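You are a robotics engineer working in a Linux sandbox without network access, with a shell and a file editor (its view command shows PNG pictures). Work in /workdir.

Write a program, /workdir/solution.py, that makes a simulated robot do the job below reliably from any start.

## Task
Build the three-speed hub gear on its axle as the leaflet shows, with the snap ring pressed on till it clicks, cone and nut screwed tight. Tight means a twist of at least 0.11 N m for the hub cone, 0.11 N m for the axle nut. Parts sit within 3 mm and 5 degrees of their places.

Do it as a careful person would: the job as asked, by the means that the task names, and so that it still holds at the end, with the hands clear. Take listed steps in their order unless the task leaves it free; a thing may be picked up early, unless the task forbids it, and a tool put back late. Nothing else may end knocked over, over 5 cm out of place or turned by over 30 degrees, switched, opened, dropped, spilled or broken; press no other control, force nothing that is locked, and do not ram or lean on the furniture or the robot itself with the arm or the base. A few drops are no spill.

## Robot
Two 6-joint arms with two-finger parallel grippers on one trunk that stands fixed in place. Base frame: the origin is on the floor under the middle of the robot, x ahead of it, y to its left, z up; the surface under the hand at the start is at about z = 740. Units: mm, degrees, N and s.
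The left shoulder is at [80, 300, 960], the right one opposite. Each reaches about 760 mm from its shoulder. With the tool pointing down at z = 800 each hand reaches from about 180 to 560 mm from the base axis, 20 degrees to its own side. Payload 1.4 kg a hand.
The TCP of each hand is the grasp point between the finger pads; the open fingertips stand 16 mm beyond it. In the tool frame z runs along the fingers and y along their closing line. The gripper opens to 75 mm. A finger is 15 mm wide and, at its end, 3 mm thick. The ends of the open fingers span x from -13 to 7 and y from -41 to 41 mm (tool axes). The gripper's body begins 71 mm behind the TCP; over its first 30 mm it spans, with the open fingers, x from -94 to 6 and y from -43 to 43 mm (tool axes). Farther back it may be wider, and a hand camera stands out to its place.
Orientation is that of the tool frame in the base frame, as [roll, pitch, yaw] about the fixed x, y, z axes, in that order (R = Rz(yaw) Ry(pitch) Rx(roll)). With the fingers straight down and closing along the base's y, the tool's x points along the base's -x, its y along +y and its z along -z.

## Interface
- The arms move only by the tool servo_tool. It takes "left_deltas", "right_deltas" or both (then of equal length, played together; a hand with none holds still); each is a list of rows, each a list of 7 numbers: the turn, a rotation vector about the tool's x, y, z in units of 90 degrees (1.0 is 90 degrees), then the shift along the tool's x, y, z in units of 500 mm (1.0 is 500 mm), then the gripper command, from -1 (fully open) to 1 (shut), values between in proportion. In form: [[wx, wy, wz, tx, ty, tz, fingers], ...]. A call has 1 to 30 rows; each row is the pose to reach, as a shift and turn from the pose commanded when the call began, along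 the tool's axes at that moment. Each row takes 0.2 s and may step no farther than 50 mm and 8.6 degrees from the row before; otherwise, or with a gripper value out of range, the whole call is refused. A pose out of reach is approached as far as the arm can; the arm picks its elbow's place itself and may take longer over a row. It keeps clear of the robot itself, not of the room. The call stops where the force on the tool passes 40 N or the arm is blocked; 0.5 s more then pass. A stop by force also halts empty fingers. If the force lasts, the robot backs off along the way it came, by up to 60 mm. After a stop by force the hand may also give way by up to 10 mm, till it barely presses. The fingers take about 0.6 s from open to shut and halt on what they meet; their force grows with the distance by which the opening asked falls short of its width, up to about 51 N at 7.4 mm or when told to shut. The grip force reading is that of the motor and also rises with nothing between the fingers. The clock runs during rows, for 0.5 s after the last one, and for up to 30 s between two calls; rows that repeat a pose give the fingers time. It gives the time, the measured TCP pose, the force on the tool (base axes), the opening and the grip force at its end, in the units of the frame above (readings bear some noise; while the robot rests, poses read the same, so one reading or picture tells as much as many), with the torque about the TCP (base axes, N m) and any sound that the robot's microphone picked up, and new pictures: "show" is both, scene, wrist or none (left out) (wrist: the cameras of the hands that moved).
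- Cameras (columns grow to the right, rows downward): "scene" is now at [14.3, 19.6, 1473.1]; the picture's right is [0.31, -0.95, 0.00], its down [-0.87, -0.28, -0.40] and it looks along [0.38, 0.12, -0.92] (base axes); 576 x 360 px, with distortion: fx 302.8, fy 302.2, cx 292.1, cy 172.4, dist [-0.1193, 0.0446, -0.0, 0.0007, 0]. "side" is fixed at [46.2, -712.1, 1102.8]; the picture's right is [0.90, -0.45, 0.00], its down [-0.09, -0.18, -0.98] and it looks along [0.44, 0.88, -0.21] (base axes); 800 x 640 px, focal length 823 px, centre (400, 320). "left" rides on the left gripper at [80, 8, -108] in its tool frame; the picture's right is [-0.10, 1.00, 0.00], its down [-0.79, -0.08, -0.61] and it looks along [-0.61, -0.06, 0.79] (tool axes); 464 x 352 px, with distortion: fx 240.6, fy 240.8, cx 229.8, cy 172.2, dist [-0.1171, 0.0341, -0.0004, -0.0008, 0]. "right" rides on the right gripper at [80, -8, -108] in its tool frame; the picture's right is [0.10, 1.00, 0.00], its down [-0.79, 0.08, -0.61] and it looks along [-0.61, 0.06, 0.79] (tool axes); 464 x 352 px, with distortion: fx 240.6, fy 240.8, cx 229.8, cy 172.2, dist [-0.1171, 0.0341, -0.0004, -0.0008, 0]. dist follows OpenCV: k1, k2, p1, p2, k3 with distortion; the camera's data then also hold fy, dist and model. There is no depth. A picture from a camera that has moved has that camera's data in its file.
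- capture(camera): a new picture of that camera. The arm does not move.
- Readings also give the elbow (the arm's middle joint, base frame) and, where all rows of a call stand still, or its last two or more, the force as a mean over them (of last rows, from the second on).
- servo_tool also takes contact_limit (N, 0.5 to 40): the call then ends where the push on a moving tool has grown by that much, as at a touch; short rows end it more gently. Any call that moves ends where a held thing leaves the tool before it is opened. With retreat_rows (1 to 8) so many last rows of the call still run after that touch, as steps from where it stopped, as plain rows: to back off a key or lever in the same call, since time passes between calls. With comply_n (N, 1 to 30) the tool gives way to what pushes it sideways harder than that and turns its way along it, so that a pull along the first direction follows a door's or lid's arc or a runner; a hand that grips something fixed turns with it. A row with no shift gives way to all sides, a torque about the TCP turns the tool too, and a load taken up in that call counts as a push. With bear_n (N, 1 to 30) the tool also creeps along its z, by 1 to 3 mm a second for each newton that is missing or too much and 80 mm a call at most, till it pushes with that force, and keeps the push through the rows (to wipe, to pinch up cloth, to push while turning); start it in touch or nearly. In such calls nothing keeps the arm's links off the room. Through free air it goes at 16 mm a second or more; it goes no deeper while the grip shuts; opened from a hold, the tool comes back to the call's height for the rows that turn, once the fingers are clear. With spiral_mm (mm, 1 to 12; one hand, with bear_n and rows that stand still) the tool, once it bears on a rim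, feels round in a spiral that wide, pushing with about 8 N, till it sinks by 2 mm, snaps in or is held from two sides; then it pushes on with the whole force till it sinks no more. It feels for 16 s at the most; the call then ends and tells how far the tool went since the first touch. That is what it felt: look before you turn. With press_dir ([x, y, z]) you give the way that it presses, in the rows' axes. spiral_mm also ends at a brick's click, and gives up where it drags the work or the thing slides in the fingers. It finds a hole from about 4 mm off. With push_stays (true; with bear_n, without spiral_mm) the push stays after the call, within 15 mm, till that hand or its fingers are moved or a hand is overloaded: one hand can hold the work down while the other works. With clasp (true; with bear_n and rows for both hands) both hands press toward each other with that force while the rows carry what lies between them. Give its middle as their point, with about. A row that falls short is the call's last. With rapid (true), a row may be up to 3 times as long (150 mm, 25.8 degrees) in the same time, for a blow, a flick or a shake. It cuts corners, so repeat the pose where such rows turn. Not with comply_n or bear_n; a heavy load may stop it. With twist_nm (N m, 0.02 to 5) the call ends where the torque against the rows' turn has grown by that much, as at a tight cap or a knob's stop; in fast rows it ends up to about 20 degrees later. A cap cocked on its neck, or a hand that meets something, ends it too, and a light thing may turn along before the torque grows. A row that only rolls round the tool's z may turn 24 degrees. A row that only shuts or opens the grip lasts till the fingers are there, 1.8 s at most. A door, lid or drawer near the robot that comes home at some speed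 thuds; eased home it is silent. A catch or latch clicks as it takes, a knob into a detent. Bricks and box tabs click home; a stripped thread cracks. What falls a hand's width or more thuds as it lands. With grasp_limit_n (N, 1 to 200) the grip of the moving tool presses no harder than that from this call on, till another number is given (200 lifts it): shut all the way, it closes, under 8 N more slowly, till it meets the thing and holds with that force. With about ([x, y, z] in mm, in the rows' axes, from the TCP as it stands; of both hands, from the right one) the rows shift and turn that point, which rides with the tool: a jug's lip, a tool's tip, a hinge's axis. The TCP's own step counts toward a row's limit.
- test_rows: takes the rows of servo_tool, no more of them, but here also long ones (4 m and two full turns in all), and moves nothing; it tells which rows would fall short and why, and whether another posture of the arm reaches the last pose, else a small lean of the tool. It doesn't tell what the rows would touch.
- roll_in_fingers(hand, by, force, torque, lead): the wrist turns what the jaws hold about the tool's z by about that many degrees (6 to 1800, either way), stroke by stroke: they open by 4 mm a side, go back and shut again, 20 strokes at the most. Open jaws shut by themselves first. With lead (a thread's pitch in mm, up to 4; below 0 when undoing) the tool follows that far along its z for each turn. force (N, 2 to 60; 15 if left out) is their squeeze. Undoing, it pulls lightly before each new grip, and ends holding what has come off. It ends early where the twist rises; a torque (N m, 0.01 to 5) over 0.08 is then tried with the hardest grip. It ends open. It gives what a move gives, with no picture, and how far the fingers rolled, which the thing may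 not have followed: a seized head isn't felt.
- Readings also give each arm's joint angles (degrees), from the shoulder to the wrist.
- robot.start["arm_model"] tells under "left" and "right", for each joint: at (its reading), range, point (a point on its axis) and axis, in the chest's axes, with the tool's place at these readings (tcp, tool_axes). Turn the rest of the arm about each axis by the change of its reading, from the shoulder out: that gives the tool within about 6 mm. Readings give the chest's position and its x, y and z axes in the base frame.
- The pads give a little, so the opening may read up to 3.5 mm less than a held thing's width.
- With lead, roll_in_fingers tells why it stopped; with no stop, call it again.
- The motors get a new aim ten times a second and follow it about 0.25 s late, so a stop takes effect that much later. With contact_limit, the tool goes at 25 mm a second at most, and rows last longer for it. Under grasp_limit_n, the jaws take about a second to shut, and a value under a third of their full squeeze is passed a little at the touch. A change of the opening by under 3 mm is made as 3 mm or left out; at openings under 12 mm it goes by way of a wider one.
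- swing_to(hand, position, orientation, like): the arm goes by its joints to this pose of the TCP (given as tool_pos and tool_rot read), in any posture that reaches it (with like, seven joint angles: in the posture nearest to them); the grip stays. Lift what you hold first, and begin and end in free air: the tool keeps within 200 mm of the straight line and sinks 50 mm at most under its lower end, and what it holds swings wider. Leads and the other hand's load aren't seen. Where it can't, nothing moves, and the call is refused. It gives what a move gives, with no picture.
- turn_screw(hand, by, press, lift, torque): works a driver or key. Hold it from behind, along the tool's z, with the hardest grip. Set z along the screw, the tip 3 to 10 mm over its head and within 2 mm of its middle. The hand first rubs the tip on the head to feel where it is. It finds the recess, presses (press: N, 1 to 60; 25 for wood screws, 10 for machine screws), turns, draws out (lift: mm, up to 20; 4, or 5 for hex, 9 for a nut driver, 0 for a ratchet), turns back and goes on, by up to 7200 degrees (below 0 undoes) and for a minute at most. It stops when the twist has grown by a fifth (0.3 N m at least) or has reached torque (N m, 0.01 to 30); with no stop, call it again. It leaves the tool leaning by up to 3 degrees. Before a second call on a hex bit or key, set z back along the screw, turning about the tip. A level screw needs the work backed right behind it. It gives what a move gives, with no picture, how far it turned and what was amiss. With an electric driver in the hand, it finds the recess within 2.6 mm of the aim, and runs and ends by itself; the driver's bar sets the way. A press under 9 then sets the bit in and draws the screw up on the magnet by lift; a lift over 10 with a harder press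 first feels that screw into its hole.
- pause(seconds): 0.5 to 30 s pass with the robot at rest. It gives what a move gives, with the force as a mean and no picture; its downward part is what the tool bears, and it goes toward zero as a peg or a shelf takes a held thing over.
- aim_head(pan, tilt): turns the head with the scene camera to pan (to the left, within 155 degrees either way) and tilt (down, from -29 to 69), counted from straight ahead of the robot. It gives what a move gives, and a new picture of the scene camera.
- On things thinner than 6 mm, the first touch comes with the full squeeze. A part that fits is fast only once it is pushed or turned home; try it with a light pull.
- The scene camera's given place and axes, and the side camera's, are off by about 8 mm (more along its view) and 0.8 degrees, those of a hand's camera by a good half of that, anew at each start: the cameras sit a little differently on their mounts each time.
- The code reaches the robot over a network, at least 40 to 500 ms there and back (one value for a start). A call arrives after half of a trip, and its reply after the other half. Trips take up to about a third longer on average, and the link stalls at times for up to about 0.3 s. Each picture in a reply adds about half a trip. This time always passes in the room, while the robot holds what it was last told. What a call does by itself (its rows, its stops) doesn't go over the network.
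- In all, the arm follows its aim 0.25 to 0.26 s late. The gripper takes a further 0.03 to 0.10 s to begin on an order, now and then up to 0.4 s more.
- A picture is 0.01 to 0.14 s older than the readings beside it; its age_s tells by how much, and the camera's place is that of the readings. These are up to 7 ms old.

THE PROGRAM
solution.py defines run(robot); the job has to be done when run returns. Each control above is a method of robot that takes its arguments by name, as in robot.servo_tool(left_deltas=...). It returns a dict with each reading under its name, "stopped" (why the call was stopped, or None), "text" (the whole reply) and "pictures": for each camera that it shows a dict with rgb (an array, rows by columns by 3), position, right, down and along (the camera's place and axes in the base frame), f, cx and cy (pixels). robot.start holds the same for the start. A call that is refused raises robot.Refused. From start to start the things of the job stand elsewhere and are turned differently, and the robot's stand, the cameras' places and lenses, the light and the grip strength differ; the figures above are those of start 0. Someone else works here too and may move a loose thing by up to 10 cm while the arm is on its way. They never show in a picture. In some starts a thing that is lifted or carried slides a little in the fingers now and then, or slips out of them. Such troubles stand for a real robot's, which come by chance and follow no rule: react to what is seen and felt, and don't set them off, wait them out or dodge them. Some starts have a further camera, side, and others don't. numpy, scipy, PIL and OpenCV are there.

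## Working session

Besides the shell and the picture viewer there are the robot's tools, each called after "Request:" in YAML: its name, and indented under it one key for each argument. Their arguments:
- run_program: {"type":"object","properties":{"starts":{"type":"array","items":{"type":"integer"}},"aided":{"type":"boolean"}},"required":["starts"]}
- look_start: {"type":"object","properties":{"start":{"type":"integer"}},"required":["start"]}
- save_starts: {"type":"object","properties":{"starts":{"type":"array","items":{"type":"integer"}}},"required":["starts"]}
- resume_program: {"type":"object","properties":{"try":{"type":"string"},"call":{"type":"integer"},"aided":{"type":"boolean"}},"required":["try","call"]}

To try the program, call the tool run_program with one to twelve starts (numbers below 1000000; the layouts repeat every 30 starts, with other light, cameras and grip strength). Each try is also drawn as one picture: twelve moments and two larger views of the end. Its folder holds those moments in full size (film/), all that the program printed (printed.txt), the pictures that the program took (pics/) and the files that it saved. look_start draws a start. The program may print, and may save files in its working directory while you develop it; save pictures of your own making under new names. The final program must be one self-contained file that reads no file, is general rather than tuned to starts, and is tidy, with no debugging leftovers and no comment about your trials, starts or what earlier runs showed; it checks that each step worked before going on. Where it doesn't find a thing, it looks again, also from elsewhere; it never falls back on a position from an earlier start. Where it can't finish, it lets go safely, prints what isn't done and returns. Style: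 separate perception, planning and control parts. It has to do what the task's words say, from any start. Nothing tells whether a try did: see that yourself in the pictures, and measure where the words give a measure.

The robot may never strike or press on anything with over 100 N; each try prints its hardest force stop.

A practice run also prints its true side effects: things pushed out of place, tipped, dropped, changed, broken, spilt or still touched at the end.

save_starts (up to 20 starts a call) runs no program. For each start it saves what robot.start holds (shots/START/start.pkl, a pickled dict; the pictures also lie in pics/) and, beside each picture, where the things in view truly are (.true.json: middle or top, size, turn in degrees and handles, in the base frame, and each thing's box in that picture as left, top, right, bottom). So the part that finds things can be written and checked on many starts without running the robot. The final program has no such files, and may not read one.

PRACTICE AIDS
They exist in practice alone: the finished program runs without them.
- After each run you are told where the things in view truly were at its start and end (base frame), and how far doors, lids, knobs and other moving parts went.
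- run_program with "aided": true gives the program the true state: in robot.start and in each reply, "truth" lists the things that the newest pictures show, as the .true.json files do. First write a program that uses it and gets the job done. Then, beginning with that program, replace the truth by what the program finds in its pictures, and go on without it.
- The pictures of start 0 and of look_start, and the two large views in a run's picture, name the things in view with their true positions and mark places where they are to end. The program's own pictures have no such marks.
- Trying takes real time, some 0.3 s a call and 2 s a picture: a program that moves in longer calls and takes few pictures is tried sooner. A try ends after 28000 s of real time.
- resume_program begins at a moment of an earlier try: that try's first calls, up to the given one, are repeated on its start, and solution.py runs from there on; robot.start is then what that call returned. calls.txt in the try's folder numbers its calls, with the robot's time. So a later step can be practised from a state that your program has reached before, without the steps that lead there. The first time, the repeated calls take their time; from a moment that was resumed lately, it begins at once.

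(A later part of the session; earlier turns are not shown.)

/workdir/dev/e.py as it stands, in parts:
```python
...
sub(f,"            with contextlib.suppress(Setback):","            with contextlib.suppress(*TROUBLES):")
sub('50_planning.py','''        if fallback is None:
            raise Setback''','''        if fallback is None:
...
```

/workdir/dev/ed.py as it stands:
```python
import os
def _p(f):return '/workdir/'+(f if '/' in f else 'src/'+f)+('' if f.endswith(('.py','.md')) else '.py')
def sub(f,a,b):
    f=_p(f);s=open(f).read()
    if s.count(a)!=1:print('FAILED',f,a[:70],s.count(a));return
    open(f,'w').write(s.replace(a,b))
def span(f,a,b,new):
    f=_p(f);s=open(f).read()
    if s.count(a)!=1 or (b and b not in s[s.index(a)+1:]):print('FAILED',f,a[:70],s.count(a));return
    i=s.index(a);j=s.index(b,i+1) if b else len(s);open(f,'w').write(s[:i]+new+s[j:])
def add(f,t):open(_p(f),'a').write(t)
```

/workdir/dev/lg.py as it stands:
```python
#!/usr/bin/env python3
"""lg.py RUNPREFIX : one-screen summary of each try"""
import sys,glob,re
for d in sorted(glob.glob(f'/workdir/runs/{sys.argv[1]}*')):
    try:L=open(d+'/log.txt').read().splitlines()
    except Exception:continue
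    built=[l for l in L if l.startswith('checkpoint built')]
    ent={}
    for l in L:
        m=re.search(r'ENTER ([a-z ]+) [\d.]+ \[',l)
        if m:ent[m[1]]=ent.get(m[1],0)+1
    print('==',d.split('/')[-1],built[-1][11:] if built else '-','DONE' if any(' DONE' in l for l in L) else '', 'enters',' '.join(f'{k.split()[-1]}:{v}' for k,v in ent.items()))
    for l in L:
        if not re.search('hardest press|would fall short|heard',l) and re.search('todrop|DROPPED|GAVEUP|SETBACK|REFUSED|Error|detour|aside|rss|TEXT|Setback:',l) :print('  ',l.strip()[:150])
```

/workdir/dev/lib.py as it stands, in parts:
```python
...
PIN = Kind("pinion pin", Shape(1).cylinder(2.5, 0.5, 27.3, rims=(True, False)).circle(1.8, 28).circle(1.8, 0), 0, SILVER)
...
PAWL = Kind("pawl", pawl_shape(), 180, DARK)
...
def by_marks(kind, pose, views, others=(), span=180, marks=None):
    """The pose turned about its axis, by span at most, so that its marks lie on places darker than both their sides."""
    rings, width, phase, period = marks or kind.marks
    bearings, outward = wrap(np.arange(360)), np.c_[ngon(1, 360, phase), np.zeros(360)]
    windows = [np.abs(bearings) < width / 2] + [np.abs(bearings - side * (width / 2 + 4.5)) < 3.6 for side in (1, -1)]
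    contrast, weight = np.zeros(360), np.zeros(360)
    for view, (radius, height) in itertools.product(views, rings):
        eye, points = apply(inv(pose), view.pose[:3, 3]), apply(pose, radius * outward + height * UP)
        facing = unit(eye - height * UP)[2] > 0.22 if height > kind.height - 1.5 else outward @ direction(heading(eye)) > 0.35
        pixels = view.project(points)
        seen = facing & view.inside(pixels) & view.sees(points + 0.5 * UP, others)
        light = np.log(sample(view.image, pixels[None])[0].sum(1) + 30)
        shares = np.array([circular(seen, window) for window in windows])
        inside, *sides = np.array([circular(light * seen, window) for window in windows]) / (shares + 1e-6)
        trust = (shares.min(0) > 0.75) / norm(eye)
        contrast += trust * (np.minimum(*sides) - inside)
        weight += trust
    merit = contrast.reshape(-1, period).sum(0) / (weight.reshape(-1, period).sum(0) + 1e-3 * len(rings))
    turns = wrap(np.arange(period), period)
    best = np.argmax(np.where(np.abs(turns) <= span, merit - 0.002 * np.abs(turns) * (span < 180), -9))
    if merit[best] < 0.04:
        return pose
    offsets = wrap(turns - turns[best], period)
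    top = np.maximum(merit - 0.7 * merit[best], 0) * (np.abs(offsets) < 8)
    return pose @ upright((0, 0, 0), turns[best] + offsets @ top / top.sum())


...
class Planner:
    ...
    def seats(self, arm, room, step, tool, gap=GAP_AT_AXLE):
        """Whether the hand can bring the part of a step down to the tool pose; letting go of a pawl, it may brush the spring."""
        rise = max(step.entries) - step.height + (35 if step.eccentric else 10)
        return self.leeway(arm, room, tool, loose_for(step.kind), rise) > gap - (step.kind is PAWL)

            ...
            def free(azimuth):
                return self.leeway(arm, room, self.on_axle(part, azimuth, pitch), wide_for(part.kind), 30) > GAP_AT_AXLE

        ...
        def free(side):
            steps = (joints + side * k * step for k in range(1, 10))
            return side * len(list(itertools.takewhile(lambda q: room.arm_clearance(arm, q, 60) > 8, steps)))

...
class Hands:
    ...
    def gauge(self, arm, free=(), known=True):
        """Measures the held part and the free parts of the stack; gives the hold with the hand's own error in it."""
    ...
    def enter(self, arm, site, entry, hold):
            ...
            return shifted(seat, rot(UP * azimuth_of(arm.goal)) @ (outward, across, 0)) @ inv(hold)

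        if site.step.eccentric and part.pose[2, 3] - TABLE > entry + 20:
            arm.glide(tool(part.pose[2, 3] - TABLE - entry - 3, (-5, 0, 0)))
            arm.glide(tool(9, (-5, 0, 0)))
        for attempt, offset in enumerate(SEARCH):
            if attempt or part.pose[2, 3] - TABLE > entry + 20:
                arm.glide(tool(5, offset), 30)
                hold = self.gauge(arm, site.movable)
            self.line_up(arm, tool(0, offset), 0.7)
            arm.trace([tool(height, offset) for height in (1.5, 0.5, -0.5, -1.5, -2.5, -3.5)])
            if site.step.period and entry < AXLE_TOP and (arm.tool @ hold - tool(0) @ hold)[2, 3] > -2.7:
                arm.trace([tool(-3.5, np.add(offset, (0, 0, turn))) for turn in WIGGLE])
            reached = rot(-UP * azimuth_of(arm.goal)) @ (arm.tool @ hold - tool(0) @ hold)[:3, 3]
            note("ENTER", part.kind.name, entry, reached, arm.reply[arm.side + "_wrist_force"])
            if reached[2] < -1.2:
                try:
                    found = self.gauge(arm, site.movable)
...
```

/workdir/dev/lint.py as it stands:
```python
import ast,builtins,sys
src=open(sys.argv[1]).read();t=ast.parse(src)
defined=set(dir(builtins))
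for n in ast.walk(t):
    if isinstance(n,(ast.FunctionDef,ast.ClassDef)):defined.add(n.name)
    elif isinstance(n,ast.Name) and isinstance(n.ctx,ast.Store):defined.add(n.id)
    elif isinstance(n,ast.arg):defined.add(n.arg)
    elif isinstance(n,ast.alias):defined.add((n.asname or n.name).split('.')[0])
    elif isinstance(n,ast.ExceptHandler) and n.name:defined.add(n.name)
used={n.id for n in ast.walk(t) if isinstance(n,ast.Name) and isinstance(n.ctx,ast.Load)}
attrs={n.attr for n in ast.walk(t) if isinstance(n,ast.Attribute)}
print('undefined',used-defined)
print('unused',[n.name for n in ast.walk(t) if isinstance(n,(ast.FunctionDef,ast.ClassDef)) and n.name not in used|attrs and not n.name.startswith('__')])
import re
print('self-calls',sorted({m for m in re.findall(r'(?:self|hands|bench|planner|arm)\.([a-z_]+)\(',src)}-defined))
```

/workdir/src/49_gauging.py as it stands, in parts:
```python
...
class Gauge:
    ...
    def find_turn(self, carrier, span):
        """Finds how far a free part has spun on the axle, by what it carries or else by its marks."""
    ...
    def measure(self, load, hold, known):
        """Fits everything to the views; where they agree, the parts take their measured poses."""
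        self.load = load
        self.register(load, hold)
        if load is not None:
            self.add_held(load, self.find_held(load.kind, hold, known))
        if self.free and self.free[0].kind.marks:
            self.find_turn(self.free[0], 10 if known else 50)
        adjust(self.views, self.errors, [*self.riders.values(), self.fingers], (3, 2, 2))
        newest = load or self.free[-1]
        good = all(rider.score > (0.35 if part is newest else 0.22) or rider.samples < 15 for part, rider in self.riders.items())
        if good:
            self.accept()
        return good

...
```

```bash
cd /workdir/dev; cat > e1.py <<'E'
from ed import *
sub('50_planning','''        """Whether the hand can bring the part of a step down to the tool pose; letting go of a pawl, it may brush the spring."""''','''        """Whether the hand can bring the part of a step down to the tool pose; with a pin it needs play, with a pawl it may brush the spring."""''')
sub('50_planning','> gap - (step.kind is PAWL)','> gap + {PIN: 1.3, PAWL: -1}.get(step.kind, 0)')
sub('40_vision','merit - 0.002 * np.abs(turns) * (span < 180)','merit - 0.03 * np.abs(turns) / span * (span < 180)')
sub('49_gauging','self.find_turn(self.free[0], 10 if known else 50)','self.find_turn(self.free[0], 10 if known else 60)')
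sub('70_handling','''                hold = self.gauge(arm, site.movable)
            self.line_up''','''                hold = self.gauge(arm, site.movable, known=attempt % 4 < 3)
            self.line_up''')
E
./py e1.py; grep -n "likeliest(joined" -B3 -A3 ../src/49_gauging.py; cd ..; cat dev/x1.py; cat build.py; grep -n "SETBACK" runs/070_start2{14,15,23,30}/log.txt | cut -c1-160
```

```text
96-        others = self.others(carrier, *riders)
97-        if len(riders) * carrier.kind.period >= 180:
98-            turns = np.arange(-span, span + 1, 2.5)
99:            found = likeliest(joined([part.body for part in riders], carrier.pose, 1.0), [pose @ upright((0, 0, 0), turn) for turn in turns],
100-                              self.views, [*others, (carrier.kind.shape, pose)], 0.001 * np.abs(turns))
101-        else:
102-            found = by_marks(carrier.kind, pose, self.views, others, span)
import resource
_run=run
def _init(s,r,_f=Hands.__init__):
    _f(s,r);Dev.hands=s
Hands.__init__=_init
def run(robot):
    global LOGF
    LOGF=open('log.txt','w');Dev.robot=Counted(robot)
    try:_run(Dev.robot)
    except Exception:traceback.print_exc(file=LOGF,limit=-4)
    note('DONE' if all(Job(Dev.hands).done(s) for s in LEAFLET) else 'FAILED')
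    note('rss',resource.getrusage(0).ru_maxrss//1024,'cpu',time.process_time())
#!/usr/bin/env python3
import sys,glob
s=''.join(open(f).read() for f in sorted(glob.glob('/workdir/src/*.py'))).rstrip()+'\n'
kit='\n\n'+open('/workdir/dev/devkit.py').read()
open('/workdir/dev/lib.py','w').write(s+kit)
if sys.argv[1:]:s+=kit
for f in sys.argv[1:]: s+='\n\n'+open('/workdir/dev/'+f).read()
compile(s,'solution.py','exec')
open('/workdir/solution.py','w').write(s)
runs/070_start214/log.txt:44:   c206 SETBACK the fingers do not get round the planet cage
runs/070_start214/log.txt:505:   c1422 SETBACK the axle nut is not where it was
runs/070_start215/log.txt:24:   c173 SETBACK the left arm stopped: stopped in row 7 (left hand): the held thing left the tool; the commanded pose is now the mea
runs/070_start215/log.txt:318:   c1007 SETBACK the right arm does not reach
runs/070_start223/log.txt:176:   c546 SETBACK the fingers missed the planet pinion
runs/070_start223/log.txt:182:   c557 SETBACK the planet pinion is not where it was
runs/070_start230/log.txt:342:   c1012 SETBACK the sprocket driver is not where it was
runs/070_start230/log.txt:453:   c1334 SETBACK the sprocket does not go in
runs/070_start230/log.txt:461:   c1348 SETBACK the left arm stopped: out of reach
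runs/070_start230/log.txt:478:   c1383 SETBACK the left arm stopped: stopped in row 12 (left hand): the held thing left the tool; the commanded pose is now the 
```

```bash
cd /workdir; ./build.py x1.py && (cd dev; python lint.py ../solution.py | head); rm -f runs/06*/cp_over* ; rm -rf runs/06*/pics; df -h . | tail -1; pgrep -af python | head
```

```text
undefined set()
unused ['persistent_id', 'reducer_override', 'persistent_load']
self-calls []
/dev/vda        252G   50G   32G  62% /
```

Request:
run_program:
  starts: [267,246,255,248,254,259,264,265,240,243]

```text
start 267: the program ran to its end; ended at 3163 s after 1813 calls; force stops 0; side effects: none; picture: runs/071_start267/film.png
truly, at the start (base frame, mm): planet cage middle [292.0, 432.0, 749.0], turned -11.0 degrees; pinion pin middle [319.0, 5.0, 764.0], turned -99.0 degrees; planet pinion middle [251.0, 295.0, 745.0], turned -128.0 degrees; pinion pin middle [313.0, -34.0, 764.0], turned -99.0 degrees; planet pinion middle [204.0, 142.0, 745.0], turned 57.0 degrees; pinion pin middle [307.0, -74.0, 764.0], turned -99.0 degrees; planet pinion middle [276.0, 185.0, 745.0], turned -122.0 degrees; cage plate middle [374.0, -19.0, 762.0], turned -59.0 degrees; sliding clutch middle [540.0, 109.0, 749.0], turned 98.0 degrees; gear ring middle [551.0, 262.0, 760.0], turned -106.0 degrees; clutch spring middle [431.0, 188.0, 749.0], turned -179.0 degrees; pawl middle [603.0, 4.0, 747.0], turned -99.0 degrees; pawl middle [522.0, 9.0, 747.0], turned 49.0 degrees; ball ring middle [347.0, 94.0, 750.0], turned 42.0 degrees; sprocket driver middle [485.0, 363.0, 754.0], turned 119.0 degrees; sprocket middle [380.0, -105.0, 762.0], turned -89.0 degrees
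truly, at the end (base frame, mm): planet cage middle [408.0, 80.0, 791.0], turned 32.0 degrees; pinion pin middle [400.0, 66.0, 804.0], turned 28.0 degrees; planet pinion middle [424.0, 79.0, 805.0], turned -46.0 degrees; pinion pin middle [400.0, 94.0, 804.0], turned -77.0 degrees; planet pinion middle [400.0, 66.0, 805.0], turned 111.0 degrees; pinion pin middle [424.0, 80.0, 804.0], turned 156.0 degrees; planet pinion middle [401.0, 94.0, 805.0], turned 83.0 degrees; cage plate middle [408.0, 80.0, 812.0], turned 26.0 degrees; sliding clutch middle [408.0, 80.0, 824.0], turned 101.0 degrees; gear ring middle [408.0, 79.0, 808.0], turned 32.0 degrees; clutch spring middle [408.0, 80.0, 843.0], turned -175.0 degrees; pawl middle [418.0, 65.0, 829.0], turned -148.0 degrees; ball ring middle [408.0, 79.0, 832.0], turned 40.0 degrees; sprocket driver middle [409.0, 80.0, 846.0], turned 57.0 degrees; sprocket middle [408.0, 81.0, 849.0], turned -64.0 degrees; hub ball race middle [408.0, 80.0, 859.0], turned -72.0 degrees
The hub gear is built.

start 246: the program ran to its end; ended at 2692 s after 1747 calls; force stops 0; side effects: none; picture: runs/071_start246/film.png
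truly, at the start (base frame, mm): planet cage middle [683.0, 88.0, 749.0], turned -172.0 degrees; pinion pin middle [451.0, -70.0, 764.0], turned -94.0 degrees; planet pinion middle [456.0, 74.0, 745.0], turned 14.0 degrees; pinion pin middle [449.0, -110.0, 764.0], turned -94.0 degrees; planet pinion middle [569.0, 125.0, 745.0], turned -54.0 degrees; pinion pin middle [446.0, -150.0, 764.0], turned -94.0 degrees; planet pinion middle [542.0, 181.0, 745.0], turned 137.0 degrees; cage plate middle [507.0, -89.0, 762.0], turned -54.0 degrees; sliding clutch middle [620.0, 93.0, 749.0], turned -128.0 degrees; gear ring middle [664.0, -39.0, 760.0], turned -9.0 degrees; clutch spring middle [630.0, -222.0, 749.0], turned -59.0 degrees; pawl middle [341.0, -162.0, 747.0], turned 148.0 degrees; pawl middle [313.0, -228.0, 747.0], turned -96.0 degrees; ball ring middle [542.0, 275.0, 750.0], turned 133.0 degrees; sprocket driver middle [349.0, -36.0, 754.0], turned 69.0 degrees; sprocket middle [522.0, -174.0, 762.0], turned -84.0 degrees
truly, at the end (base frame, mm): planet cage middle [508.0, 30.0, 791.0], turned -152.0 degrees; pinion pin middle [493.0, 31.0, 804.0], turned -52.0 degrees; planet pinion middle [515.0, 16.0, 805.0], turned 164.0 degrees; pinion pin middle [517.0, 43.0, 804.0], turned -171.0 degrees; planet pinion middle [493.0, 31.0, 805.0], turned -28.0 degrees; pinion pin middle [515.0, 16.0, 804.0], turned 80.0 degrees; planet pinion middle [517.0, 43.0, 805.0], turned 31.0 degrees; cage plate middle [509.0, 30.0, 812.0], turned -38.0 degrees; sliding clutch middle [508.0, 30.0, 824.0], turned -131.0 degrees; gear ring middle [508.0, 30.0, 808.0], turned 130.0 degrees; clutch spring middle [508.0, 30.0, 843.0], turned -26.0 degrees; pawl middle [521.0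, 41.0, 829.0], turned -50.0 degrees; pawl middle [494.0, 19.0, 829.0], turned -50.0 degrees; ball ring middle [508.0, 30.0, 832.0], turned 101.0 degrees; sprocket driver middle [508.0, 30.0, 846.0], turned 85.0 degrees; sprocket middle [508.0, 30.0, 849.0], turned -36.0 degrees
The hub gear is built.

start 255: the program ran to its end; ended at 3166 s after 1789 calls; force stops 0; side effects: none; picture: runs/071_start255/film.png
truly, at the start (base frame, mm): planet cage middle [608.0, -2.0, 749.0], turned 56.0 degrees; pinion pin middle [365.0, -24.0, 764.0], turned -79.0 degrees; planet pinion middle [376.0, 264.0, 745.0], turned 0.0 degrees; pinion pin middle [372.0, -64.0, 764.0], turned -79.0 degrees; planet pinion middle [594.0, 71.0, 745.0], turned 150.0 degrees; pinion pin middle [380.0, -103.0, 764.0], turned -79.0 degrees; planet pinion middle [346.0, 378.0, 745.0], turned 94.0 degrees; cage plate middle [424.0, -29.0, 762.0], turned -39.0 degrees; sliding clutch middle [427.0, 155.0, 749.0], turned -146.0 degrees; gear ring middle [336.0, 166.0, 760.0], turned -27.0 degrees; clutch spring middle [413.0, 96.0, 749.0], turned -9.0 degrees; pawl middle [634.0, -103.0, 747.0], turned 119.0 degrees; pawl middle [677.0, -172.0, 747.0], turned 41.0 degrees; ball ring middle [538.0, 379.0, 750.0], turned -76.0 degrees; sprocket driver middle [533.0, 193.0, 754.0], turned -55.0 degrees; sprocket middle [459.0, -108.0, 762.0], turned -69.0 degrees
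truly, at the end (base frame, mm): planet cage middle [508.0, 80.0, 791.0], turned -92.0 degrees; pinion pin middle [524.0, 80.0, 804.0], turned 139.0 degrees; planet pinion middle [500.0, 66.0, 805.0], turned 104.0 degrees; pinion pin middle [500.0, 94.0, 804.0], turned -93.0 degrees; planet pinion middle [524.0, 80.0, 805.0], turned -92.0 degrees; pinion pin middle [500.0, 66.0, 804.0], turned 14.0 degrees; planet pinion middle [500.0, 94.0, 805.0], turned -10.0 degrees; cage plate middle [508.0, 80.0, 812.0], turned -86.0 degrees; sliding clutch middle [508.0, 80.0, 824.0], turned -148.0 degrees; gear ring middle [507.0, 80.0, 808.0], turned -120.0 degrees; clutch spring middle [508.0, 80.0, 843.0], turned -13.0 degrees; pawl middle [492.0, 88.0, 829.0], turned -120.0 degrees; pawl middle [523.0, 71.0, 829.0], turned -119.0 degrees; ball ring middle [508.0, 80.0, 832.0], turned -115.0 degrees; sprocket driver middle [508.0, 80.0, 846.0], turned -70.0 degrees; sprocket middle [507.0, 81.0, 849.0], turned -72.0 degrees
The hub gear is built.

start 248: the program ran to its end; ended at 3385 s after 1607 calls; force stops 0; side effects: none; picture: runs/071_start248/film.png
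truly, at the start (base frame, mm): planet cage middle [535.0, -372.0, 749.0], turned -19.0 degrees; pinion pin middle [350.0, -369.0, 764.0], turned -126.0 degrees; planet pinion middle [732.0, -333.0, 745.0], turned -147.0 degrees; pinion pin middle [326.0, -401.0, 764.0], turned -126.0 degrees; planet pinion middle [592.0, -65.0, 745.0], turned 75.0 degrees; pinion pin middle [303.0, -434.0, 764.0], turned -126.0 degrees; planet pinion middle [515.0, -284.0, 745.0], turned 19.0 degrees; cage plate middle [387.0, -415.0, 762.0], turned -86.0 degrees; sliding clutch middle [453.0, -54.0, 749.0], turned -139.0 degrees; gear ring middle [265.0, -308.0, 760.0], turned 153.0 degrees; clutch spring middle [365.0, -262.0, 749.0], turned -97.0 degrees; pawl middle [139.0, -460.0, 747.0], turned 128.0 degrees; pawl middle [197.0, -424.0, 747.0], turned -7.0 degrees; ball ring middle [540.0, -129.0, 750.0], turned 180.0 degrees; sprocket driver middle [661.0, -116.0, 754.0], turned -35.0 degrees; sprocket middle [353.0, -495.0, 762.0], turned -116.0 degrees
truly, at the end (base frame, mm): planet cage middle [452.0, -338.0, 791.0], turned -33.0 degrees; pinion pin middle [436.0, -337.0, 804.0], turned -105.0 degrees; planet pinion middle [436.0, -337.0, 805.0], turned -158.0 degrees; pinion pin middle [458.0, -353.0, 804.0], turned 48.0 degrees; planet pinion middle [458.0, -353.0, 805.0], turned 174.0 degrees; pinion pin middle [461.0, -325.0, 804.0], turned 93.0 degrees; planet pinion middle [461.0, -325.0, 805.0], turned -56.0 degrees; cage plate middle [452.0, -338.0, 812.0], turned -40.0 degrees; sliding clutch middle [451.0, -338.0, 824.0], turned -148.0 degrees; gear ring middle [451.0, -338.0, 808.0], turned -21.0 degrees; clutch spring middle [451.0, -338.0, 843.0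], turned -103.0 degrees; pawl middle [458.0, -322.0, 829.0], turned 159.0 degrees; pawl middle [445.0, -353.0, 829.0], turned 159.0 degrees; ball ring middle [451.0, -338.0, 832.0], turned 152.0 degrees; sprocket driver middle [452.0, -338.0, 846.0], turned -52.0 degrees; sprocket middle [451.0, -338.0, 849.0], turned -52.0 degrees
The hub gear is built.

start 254: the program ran to its end; ended at 2684 s after 1675 calls; force stops 0; side effects: none; picture: runs/071_start254/film.png
truly, at the start (base frame, mm): planet cage middle [514.0, 319.0, 749.0], turned 137.0 degrees; pinion pin middle [349.0, 23.0, 764.0], turned -97.0 degrees; planet pinion middle [395.0, 417.0, 745.0], turned 84.0 degrees; pinion pin middle [344.0, -17.0, 764.0], turned -97.0 degrees; planet pinion middle [298.0, 444.0, 745.0], turned 114.0 degrees; pinion pin middle [339.0, -56.0, 764.0], turned -97.0 degrees; planet pinion middle [461.0, 216.0, 745.0], turned 6.0 degrees; cage plate middle [404.0, 1.0, 762.0], turned -57.0 degrees; sliding clutch middle [449.0, 485.0, 749.0], turned 47.0 degrees; gear ring middle [596.0, 407.0, 760.0], turned 87.0 degrees; clutch spring middle [572.0, 232.0, 749.0], turned -76.0 degrees; pawl middle [343.0, 86.0, 747.0], turned 157.0 degrees; pawl middle [527.0, 15.0, 747.0], turned -36.0 degrees; ball ring middle [616.0, 117.0, 750.0], turned 91.0 degrees; sprocket driver middle [549.0, -104.0, 754.0], turned 19.0 degrees; sprocket middle [413.0, -86.0, 762.0], turned -87.0 degrees
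truly, at the end (base frame, mm): planet cage middle [458.0, 130.0, 791.0], turned -21.0 degrees; pinion pin middle [464.0, 144.0, 804.0], turned 174.0 degrees; planet pinion middle [442.0, 128.0, 805.0], turned 69.0 degrees; pinion pin middle [442.0, 128.0, 804.0], turned -134.0 degrees; planet pinion middle [464.0, 144.0, 805.0], turned -67.0 degrees; pinion pin middle [467.0, 117.0, 804.0], turned 101.0 degrees; planet pinion middle [467.0, 117.0, 805.0], turned 153.0 degrees; cage plate middle [458.0, 130.0, 812.0], turned -28.0 degrees; sliding clutch middle [458.0, 130.0, 824.0], turned 4.0 degrees; gear ring middle [459.0, 129.0, 808.0], turned 138.0 degrees; clutch spring middle [458.0, 129.0, 843.0], turned -78.0 degrees; pawl middle [470.0, 142.0, 829.0], turned -42.0 degrees; ball ring middle [459.0, 129.0, 832.0], turned 109.0 degrees; sprocket driver middle [458.0, 130.0, 846.0], turned 40.0 degrees; sprocket middle [458.0, 130.0, 849.0], turned -79.0 degrees; hub ball race middle [459.0, 130.0, 859.0], turned -59.0 degrees
The hub gear is built.

start 259: the program ran to its end; ended at 3062 s after 1711 calls; force stops 0; side effects: none; picture: runs/071_start259/film.png
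truly, at the start (base frame, mm): planet cage middle [495.0, 197.0, 749.0], turned 135.0 degrees; pinion pin middle [391.0, -190.0, 764.0], turned -90.0 degrees; planet pinion middle [489.0, 0.0, 745.0], turned -150.0 degrees; pinion pin middle [391.0, -230.0, 764.0], turned -90.0 degrees; planet pinion middle [417.0, -44.0, 745.0], turned 176.0 degrees; pinion pin middle [391.0, -270.0, 764.0], turned -90.0 degrees; planet pinion middle [639.0, 310.0, 745.0], turned 170.0 degrees; cage plate middle [448.0, -205.0, 762.0], turned -50.0 degrees; sliding clutch middle [391.0, 231.0, 749.0], turned -104.0 degrees; gear ring middle [381.0, 18.0, 760.0], turned -148.0 degrees; clutch spring middle [623.0, -136.0, 749.0], turned 54.0 degrees; pawl middle [321.0, -380.0, 747.0], turned 61.0 degrees; pawl middle [305.0, -282.0, 747.0], turned -73.0 degrees; ball ring middle [564.0, 96.0, 750.0], turned -52.0 degrees; sprocket driver middle [595.0, -241.0, 754.0], turned -10.0 degrees; sprocket middle [468.0, -290.0, 762.0], turned -80.0 degrees
truly, at the end (base frame, mm): planet cage middle [458.0, -70.0, 791.0], turned 139.0 degrees; pinion pin middle [448.0, -82.0, 804.0], turned -60.0 degrees; planet pinion middle [473.0, -73.0, 805.0], turned 76.0 degrees; pinion pin middle [473.0, -73.0, 804.0], turned 146.0 degrees; planet pinion middle [448.0, -82.0, 805.0], turned -143.0 degrees; pinion pin middle [453.0, -55.0, 804.0], turned -157.0 degrees; planet pinion middle [453.0, -55.0, 805.0], turned 93.0 degrees; cage plate middle [459.0, -70.0, 812.0], turned 17.0 degrees; sliding clutch middle [458.0, -70.0, 824.0], turned -132.0 degrees; gear ring middle [458.0, -70.0, 808.0], turned -167.0 degrees; clutch spring middle [458.0, -70.0, 843.0], turned 58.0 degrees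; pawl middle [455.0, -53.0, 829.0], turned 14.0 degrees; pawl middle [463.0, -87.0, 829.0], turned 13.0 degrees; ball ring middle [458.0, -70.0, 832.0], turned -68.0 degrees; sprocket driver middle [457.0, -70.0, 846.0], turned 24.0 degrees; sprocket middle [457.0, -70.0, 849.0], turned -95.0 degrees
The hub gear is built.

start 264: the program ran to its end; ended at 2815 s after 1664 calls; force stops 0; side effects: none; picture: runs/071_start264/film.png
truly, at the start (base frame, mm): planet cage middle [536.0, 103.0, 749.0], turned 95.0 degrees; pinion pin middle [403.0, -47.0, 764.0], turned -92.0 degrees; planet pinion middle [575.0, 398.0, 745.0], turned -48.0 degrees; pinion pin middle [402.0, -87.0, 764.0], turned -92.0 degrees; planet pinion middle [449.0, 343.0, 745.0], turned -68.0 degrees; pinion pin middle [401.0, -127.0, 764.0], turned -92.0 degrees; planet pinion middle [531.0, 166.0, 745.0], turned 63.0 degrees; cage plate middle [460.0, -64.0, 762.0], turned -52.0 degrees; sliding clutch middle [500.0, 320.0, 749.0], turned -119.0 degrees; gear ring middle [336.0, 231.0, 760.0], turned 42.0 degrees; clutch spring middle [411.0, 256.0, 749.0], turned 140.0 degrees; pawl middle [631.0, -55.0, 747.0], turned -127.0 degrees; pawl middle [305.0, -249.0, 747.0], turned 48.0 degrees; ball ring middle [517.0, 235.0, 750.0], turned -126.0 degrees; sprocket driver middle [391.0, 70.0, 754.0], turned 4.0 degrees; sprocket middle [477.0, -149.0, 762.0], turned -82.0 degrees
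truly, at the end (base frame, mm): planet cage middle [458.0, 80.0, 791.0], turned 73.0 degrees; planet pinion middle [469.0, 91.0, 805.0], turned 155.0 degrees; pinion pin middle [469.0, 91.0, 804.0], turned 179.0 degrees; planet pinion middle [443.0, 85.0, 805.0], turned -100.0 degrees; pinion pin middle [462.0, 65.0, 804.0], turned 75.0 degrees; planet pinion middle [462.0, 65.0, 805.0], turned 179.0 degrees; cage plate middle [458.0, 80.0, 812.0], turned -45.0 degrees; sliding clutch middle [458.0, 80.0, 824.0], turned 145.0 degrees; gear ring middle [458.0, 80.0, 808.0], turned -14.0 degrees; clutch spring middle [458.0, 80.0, 843.0], turned 126.0 degrees; pawl middle [462.0, 97.0, 829.0], turned 165.0 degrees; pawl middle [454.0, 63.0, 829.0], turned 166.0 degrees; ball ring middle [458.0, 80.0, 832.0], turned -141.0 degrees; sprocket driver middle [459.0, 80.0, 846.0], turned 34.0 degrees; sprocket middle [459.0, 80.0, 849.0], turned -84.0 degrees; hub ball race middle [459.0, 80.0, 859.0], turned -65.0 degrees
The hub gear is built.

start 265: the program ran to its end; ended at 2778 s after 1572 calls; force stops 0; side effects: none; picture: runs/071_start265/film.png
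truly, at the start (base frame, mm): planet cage middle [545.0, 80.0, 749.0], turned 6.0 degrees; pinion pin middle [382.0, -75.0, 764.0], turned -87.0 degrees; planet pinion middle [524.0, 440.0, 745.0], turned -131.0 degrees; pinion pin middle [384.0, -115.0, 764.0], turned -87.0 degrees; planet pinion middle [351.0, 200.0, 745.0], turned 101.0 degrees; pinion pin middle [386.0, -155.0, 764.0], turned -87.0 degrees; planet pinion middle [387.0, 105.0, 745.0], turned 44.0 degrees; cage plate middle [440.0, -88.0, 762.0], turned -47.0 degrees; sliding clutch middle [292.0, 342.0, 749.0], turned 85.0 degrees; gear ring middle [383.0, 290.0, 760.0], turned 135.0 degrees; clutch spring middle [445.0, 306.0, 749.0], turned 0.0 degrees; pawl middle [522.0, -110.0, 757.0], turned -165.0 degrees; pawl middle [583.0, -80.0, 747.0], turned -100.0 degrees; ball ring middle [500.0, 345.0, 750.0], turned 90.0 degrees; sprocket driver middle [618.0, 283.0, 754.0], turned 88.0 degrees; sprocket middle [463.0, -171.0, 762.0], turned -77.0 degrees
truly, at the end (base frame, mm): planet cage middle [458.0, 80.0, 791.0], turned 55.0 degrees; pinion pin middle [445.0, 89.0, 804.0], turned -67.0 degrees; planet pinion middle [446.0, 89.0, 805.0], turned -179.0 degrees; pinion pin middle [456.0, 64.0, 804.0], turned 51.0 degrees; planet pinion middle [472.0, 86.0, 805.0], turned -121.0 degrees; pinion pin middle [472.0, 86.0, 804.0], turned 93.0 degrees; planet pinion middle [456.0, 64.0, 805.0], turned 164.0 degrees; cage plate middle [458.0, 80.0, 812.0], turned -71.0 degrees; sliding clutch middle [458.0, 80.0, 824.0], turned -12.0 degrees; gear ring middle [457.0, 79.0, 808.0], turned -147.0 degrees; clutch spring middle [458.0, 80.0, 843.0], turned -22.0 degrees; pawl middle [448.0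, 93.0, 829.0], turned -147.0 degrees; ball ring middle [458.0, 79.0, 832.0], turned 52.0 degrees; sprocket driver middle [458.0, 80.0, 846.0], turned 82.0 degrees; sprocket middle [458.0, 79.0, 849.0], turned 84.0 degrees; hub ball race middle [458.0, 80.0, 859.0], turned -58.0 degrees
The hub gear is built.

start 240: the program ran to its end; ended at 2940 s after 1855 calls; force stops 0; side effects: none; picture: runs/071_start240/film.png
truly, at the start (base frame, mm): planet cage middle [369.0, 134.0, 749.0], turned -79.0 degrees; pinion pin middle [384.0, -37.0, 764.0], turned -88.0 degrees; planet pinion middle [455.0, 141.0, 745.0], turned 22.0 degrees; pinion pin middle [385.0, -77.0, 764.0], turned -88.0 degrees; planet pinion middle [498.0, 298.0, 745.0], turned 144.0 degrees; pinion pin middle [387.0, -117.0, 764.0], turned -88.0 degrees; planet pinion middle [307.0, 232.0, 745.0], turned 96.0 degrees; cage plate middle [441.0, -50.0, 762.0], turned -48.0 degrees; sliding clutch middle [444.0, 341.0, 749.0], turned 67.0 degrees; gear ring middle [308.0, 426.0, 760.0], turned -89.0 degrees; clutch spring middle [626.0, -198.0, 749.0], turned -124.0 degrees; pawl middle [488.0, 14.0, 742.0], turned 155.0 degrees; ball ring middle [590.0, 136.0, 750.0], turned -142.0 degrees; sprocket driver middle [613.0, 18.0, 754.0], turned 65.0 degrees; sprocket middle [464.0, -134.0, 762.0], turned -78.0 degrees; hub ball race middle [435.0, -215.0, 762.0], turned -88.0 degrees
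truly, at the end (base frame, mm): planet cage middle [458.0, 80.0, 791.0], turned 151.0 degrees; pinion pin middle [449.0, 93.0, 804.0], turned -174.0 degrees; planet pinion middle [451.0, 66.0, 805.0], turned 179.0 degrees; pinion pin middle [474.0, 81.0, 804.0], turned 59.0 degrees; planet pinion middle [449.0, 93.0, 805.0], turned 90.0 degrees; planet pinion middle [474.0, 81.0, 805.0], turned -146.0 degrees; cage plate middle [458.0, 80.0, 812.0], turned -83.0 degrees; sliding clutch middle [458.0, 80.0, 824.0], turned 31.0 degrees; gear ring middle [458.0, 79.0, 808.0], turned 57.0 degrees; clutch spring middle [458.0, 80.0, 843.0], turned -104.0 degrees; pawl middle [443.0, 89.0, 829.0], turned -123.0 degrees; ball ring middle [457.0, 80.0, 832.0], turned -152.0 degrees; sprocket driver middle [458.0, 80.0, 846.0], turned 75.0 degrees; sprocket middle [458.0, 81.0, 849.0], turned -43.0 degrees; hub ball race middle [458.0, 81.0, 859.0], turned -70.0 degrees; snap ring middle [458.0, 80.0, 854.0], turned -58.0 degrees
The hub gear is built.

start 243: the program ran to its end; ended at 2753 s after 1680 calls; force stops 0; side effects: none; picture: runs/071_start243/film.png
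truly, at the start (base frame, mm): planet cage middle [266.0, -22.0, 749.0], turned -54.0 degrees; pinion pin middle [329.0, -181.0, 764.0], turned -96.0 degrees; planet pinion middle [219.0, 151.0, 745.0], turned -156.0 degrees; pinion pin middle [325.0, -220.0, 764.0], turned -96.0 degrees; planet pinion middle [564.0, 6.0, 745.0], turned 46.0 degrees; pinion pin middle [321.0, -260.0, 764.0], turned -96.0 degrees; planet pinion middle [284.0, 244.0, 745.0], turned 135.0 degrees; cage plate middle [385.0, -202.0, 762.0], turned -56.0 degrees; sliding clutch middle [498.0, 90.0, 749.0], turned 52.0 degrees; gear ring middle [325.0, 157.0, 760.0], turned 160.0 degrees; clutch spring middle [453.0, 33.0, 749.0], turned 22.0 degrees; pawl middle [569.0, -162.0, 747.0], turned -97.0 degrees; pawl middle [233.0, -291.0, 747.0], turned -24.0 degrees; ball ring middle [550.0, 191.0, 750.0], turned 93.0 degrees; sprocket driver middle [561.0, -79.0, 754.0], turned -180.0 degrees; sprocket middle [395.0, -288.0, 762.0], turned -86.0 degrees
truly, at the end (base frame, mm): planet cage middle [408.0, -70.0, 791.0], turned 174.0 degrees; pinion pin middle [423.0, -63.0, 804.0], turned -172.0 degrees; planet pinion middle [395.0, -61.0, 805.0], turned -105.0 degrees; pinion pin middle [395.0, -61.0, 804.0], turned -68.0 degrees; planet pinion middle [407.0, -85.0, 805.0], turned 148.0 degrees; pinion pin middle [407.0, -86.0, 804.0], turned 54.0 degrees; planet pinion middle [423.0, -63.0, 805.0], turned -101.0 degrees; cage plate middle [408.0, -70.0, 812.0], turned -61.0 degrees; sliding clutch middle [408.0, -70.0, 824.0], turned 24.0 degrees; gear ring middle [408.0, -71.0, 808.0], turned 54.0 degrees; pawl middle [422.0, -81.0, 829.0], turned 53.0 degrees; pawl middle [394.0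, -61.0, 829.0], turned 54.0 degrees; ball ring middle [408.0, -71.0, 832.0], turned 52.0 degrees; sprocket driver middle [408.0, -71.0, 846.0], turned -171.0 degrees; sprocket middle [408.0, -70.0, 849.0], turned -51.0 degrees; hub ball race middle [408.0, -70.0, 859.0], turned -47.0 degrees
The hub gear is built.
```

```bash
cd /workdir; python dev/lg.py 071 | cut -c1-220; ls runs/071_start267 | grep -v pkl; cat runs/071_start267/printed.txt
```

```text
== 071_start240 built20 call 1851 t 2043 DONE enters cage:2 pin:4 pinion:4 plate:2 clutch:1 ring:2 spring:1 pawl:2 ring:1 driver:2 sprocket:1 ring:1 race:1 cone:4 nut:1
   c174 SETBACK the right arm stopped: stopped in row 6 (right hand): the held thing left the tool; the commanded pose is now the measured one
   c943 SETBACK the pawl is not where it was
   c1081 detour pawl right 30.0 60.2 [337.5 159.9 757. ] 0.0 27
   c1121 detour pawl left -34.0 -94.0 [439.6 195.4 756.7] 0.0 27
   c1855 rss 430 cpu 256.3
== 071_start243 built20 call 1676 t 1920 DONE enters cage:2 pin:4 pinion:4 plate:2 clutch:1 ring:2 spring:1 pawl:2 ring:1 driver:2 sprocket:1 ring:1 race:1 cone:1 nut:1
   c865 detour pawl left 45.0 -36.1 [388.8  57.3 762.7] 0.0 27
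   c997 SETBACK the left arm stopped: stopped in row 5 (left hand): the held thing left the tool; the commanded pose is now the measured one
   c1680 rss 384 cpu 197.6
== 071_start246 built20 call 1743 t 1942 DONE enters cage:2 pin:4 pinion:3 plate:3 clutch:1 ring:2 spring:1 pawl:2 ring:1 driver:2 sprocket:1 ring:1 race:1 cone:1 nut:1
   c150 detour hub cone right 30.0 28.4 [448.9 160.3 766.3] 0.0 34.8
   c185 detour axle nut left 45.0 9.0 [388.8  57.3 758.2] 0.0 33
   c814 SETBACK the gear ring is not where it was
   c1747 rss 446 cpu 212.3
== 071_start248 built20 call 1603 t 2029 DONE enters cage:2 pin:3 pinion:3 plate:3 clutch:1 ring:2 spring:1 pawl:2 ring:1 driver:2 sprocket:1 ring:1 race:1 cone:1 nut:1
   c488 detour planet pinion right 48.0 2.6 [ 470.5 -202.3  756.7] 0.0 30.8
   c833 detour pawl right -30.0 39.6 [ 425.5 -223.5  764.3] 59.4 27
   c918 detour pawl right -36.0 -11.5 [ 401.  -176.1  763.8] -59.1 27
   c1607 rss 342 cpu 151.6
== 071_start254 built20 call 1671 t 1898 DONE enters cage:2 pin:3 pinion:3 plate:3 clutch:1 ring:2 spring:1 pawl:2 ring:1 driver:2 sprocket:1 ring:1 race:1 cone:1 nut:1
   c1157 SETBACK the fingers do not get round the snap ring
   c1415 SETBACK the axle nut is not where it was
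   c1675 rss 427 cpu 193.7
== 071_start255 built20 call 1785 t 2118 DONE enters cage:2 pin:6 pinion:3 plate:2 clutch:1 ring:2 spring:1 pawl:2 ring:1 driver:2 sprocket:1 ring:1 race:1 cone:1 nut:1
   c448 SETBACK the left arm stopped: stopped in row 9 (left hand): the held thing left the tool; the commanded pose is now the measured one
   c1027 detour pawl right 30.0 7.2 [392.8  76.4 764.3] 0.0 27
   c1057 SETBACK the right arm stopped: stopped in row 4 (right hand): the held thing left the tool; the commanded pose is now the measured one
   c1789 rss 440 cpu 217.5
== 071_start259 built20 call 1707 t 2136 DONE enters cage:2 pin:9 pinion:3 plate:7 clutch:1 ring:2 spring:1 pawl:2 ring:1 driver:2 sprocket:1 ring:1 race:1 cone:1 nut:1
   c146 detour planet pinion right 42.0 -37.4 [418.5 101.9 757.6] 0.0 30.8
   c383 SETBACK the parts at the axle do not look as they should
   c395 SETBACK the pinion pin has shifted in the fingers
   c396 aside 47.0 [-1.   0.  -0.1]
   c1711 rss 427 cpu 225.2
== 071_start264 built20 call 1660 t 1953 DONE enters cage:2 pin:3 pinion:3 plate:2 clutch:1 ring:6 spring:1 pawl:2 ring:1 driver:2 sprocket:2 ring:1 race:1 cone:1 nut:1
   c660 SETBACK the sliding clutch is not where it was
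   c1664 rss 429 cpu 220.5
== 071_start265 built20 call 1568 t 1954 DONE enters cage:2 pin:3 pinion:3 plate:2 clutch:1 ring:2 spring:1 pawl:2 ring:1 driver:2 sprocket:1 ring:1 race:1 cone:1 nut:1
   c241 SETBACK the pinion pin has shifted in the fingers
   c1089 SETBACK the sprocket has shifted in the fingers
   c1091 SETBACK the sprocket is held so that it cannot be seated
   c1093 aside 30.4 [-0.5  0.  -0.9]
   c1572 rss 432 cpu 191.7
== 071_start267 built20 call 1809 t 2163 DONE enters cage:2 pin:3 pinion:3 plate:2 clutch:1 ring:2 spring:1 pawl:2 ring:1 driver:2 sprocket:4 ring:1 race:1 cone:1 nut:1
   c515 detour planet pinion left -36.0 60.8 [370.6 169.9 758.3] 88.9 30.8
   c932 SETBACK the pawl is not where it was
   c1498 detour axle nut left 48.0 -92.6 [442.6 194.6 757.7] 0.0 33
   c1556 SETBACK the left arm stopped: stopped in row 11 (left hand): the held thing left the tool; the commanded pose is now the measured one
   c1813 rss 385 cpu 225.6
calls.txt
film
film.png
log.txt
moves.txt
pics
printed.txt
solution.py
The hub gear is built.
```

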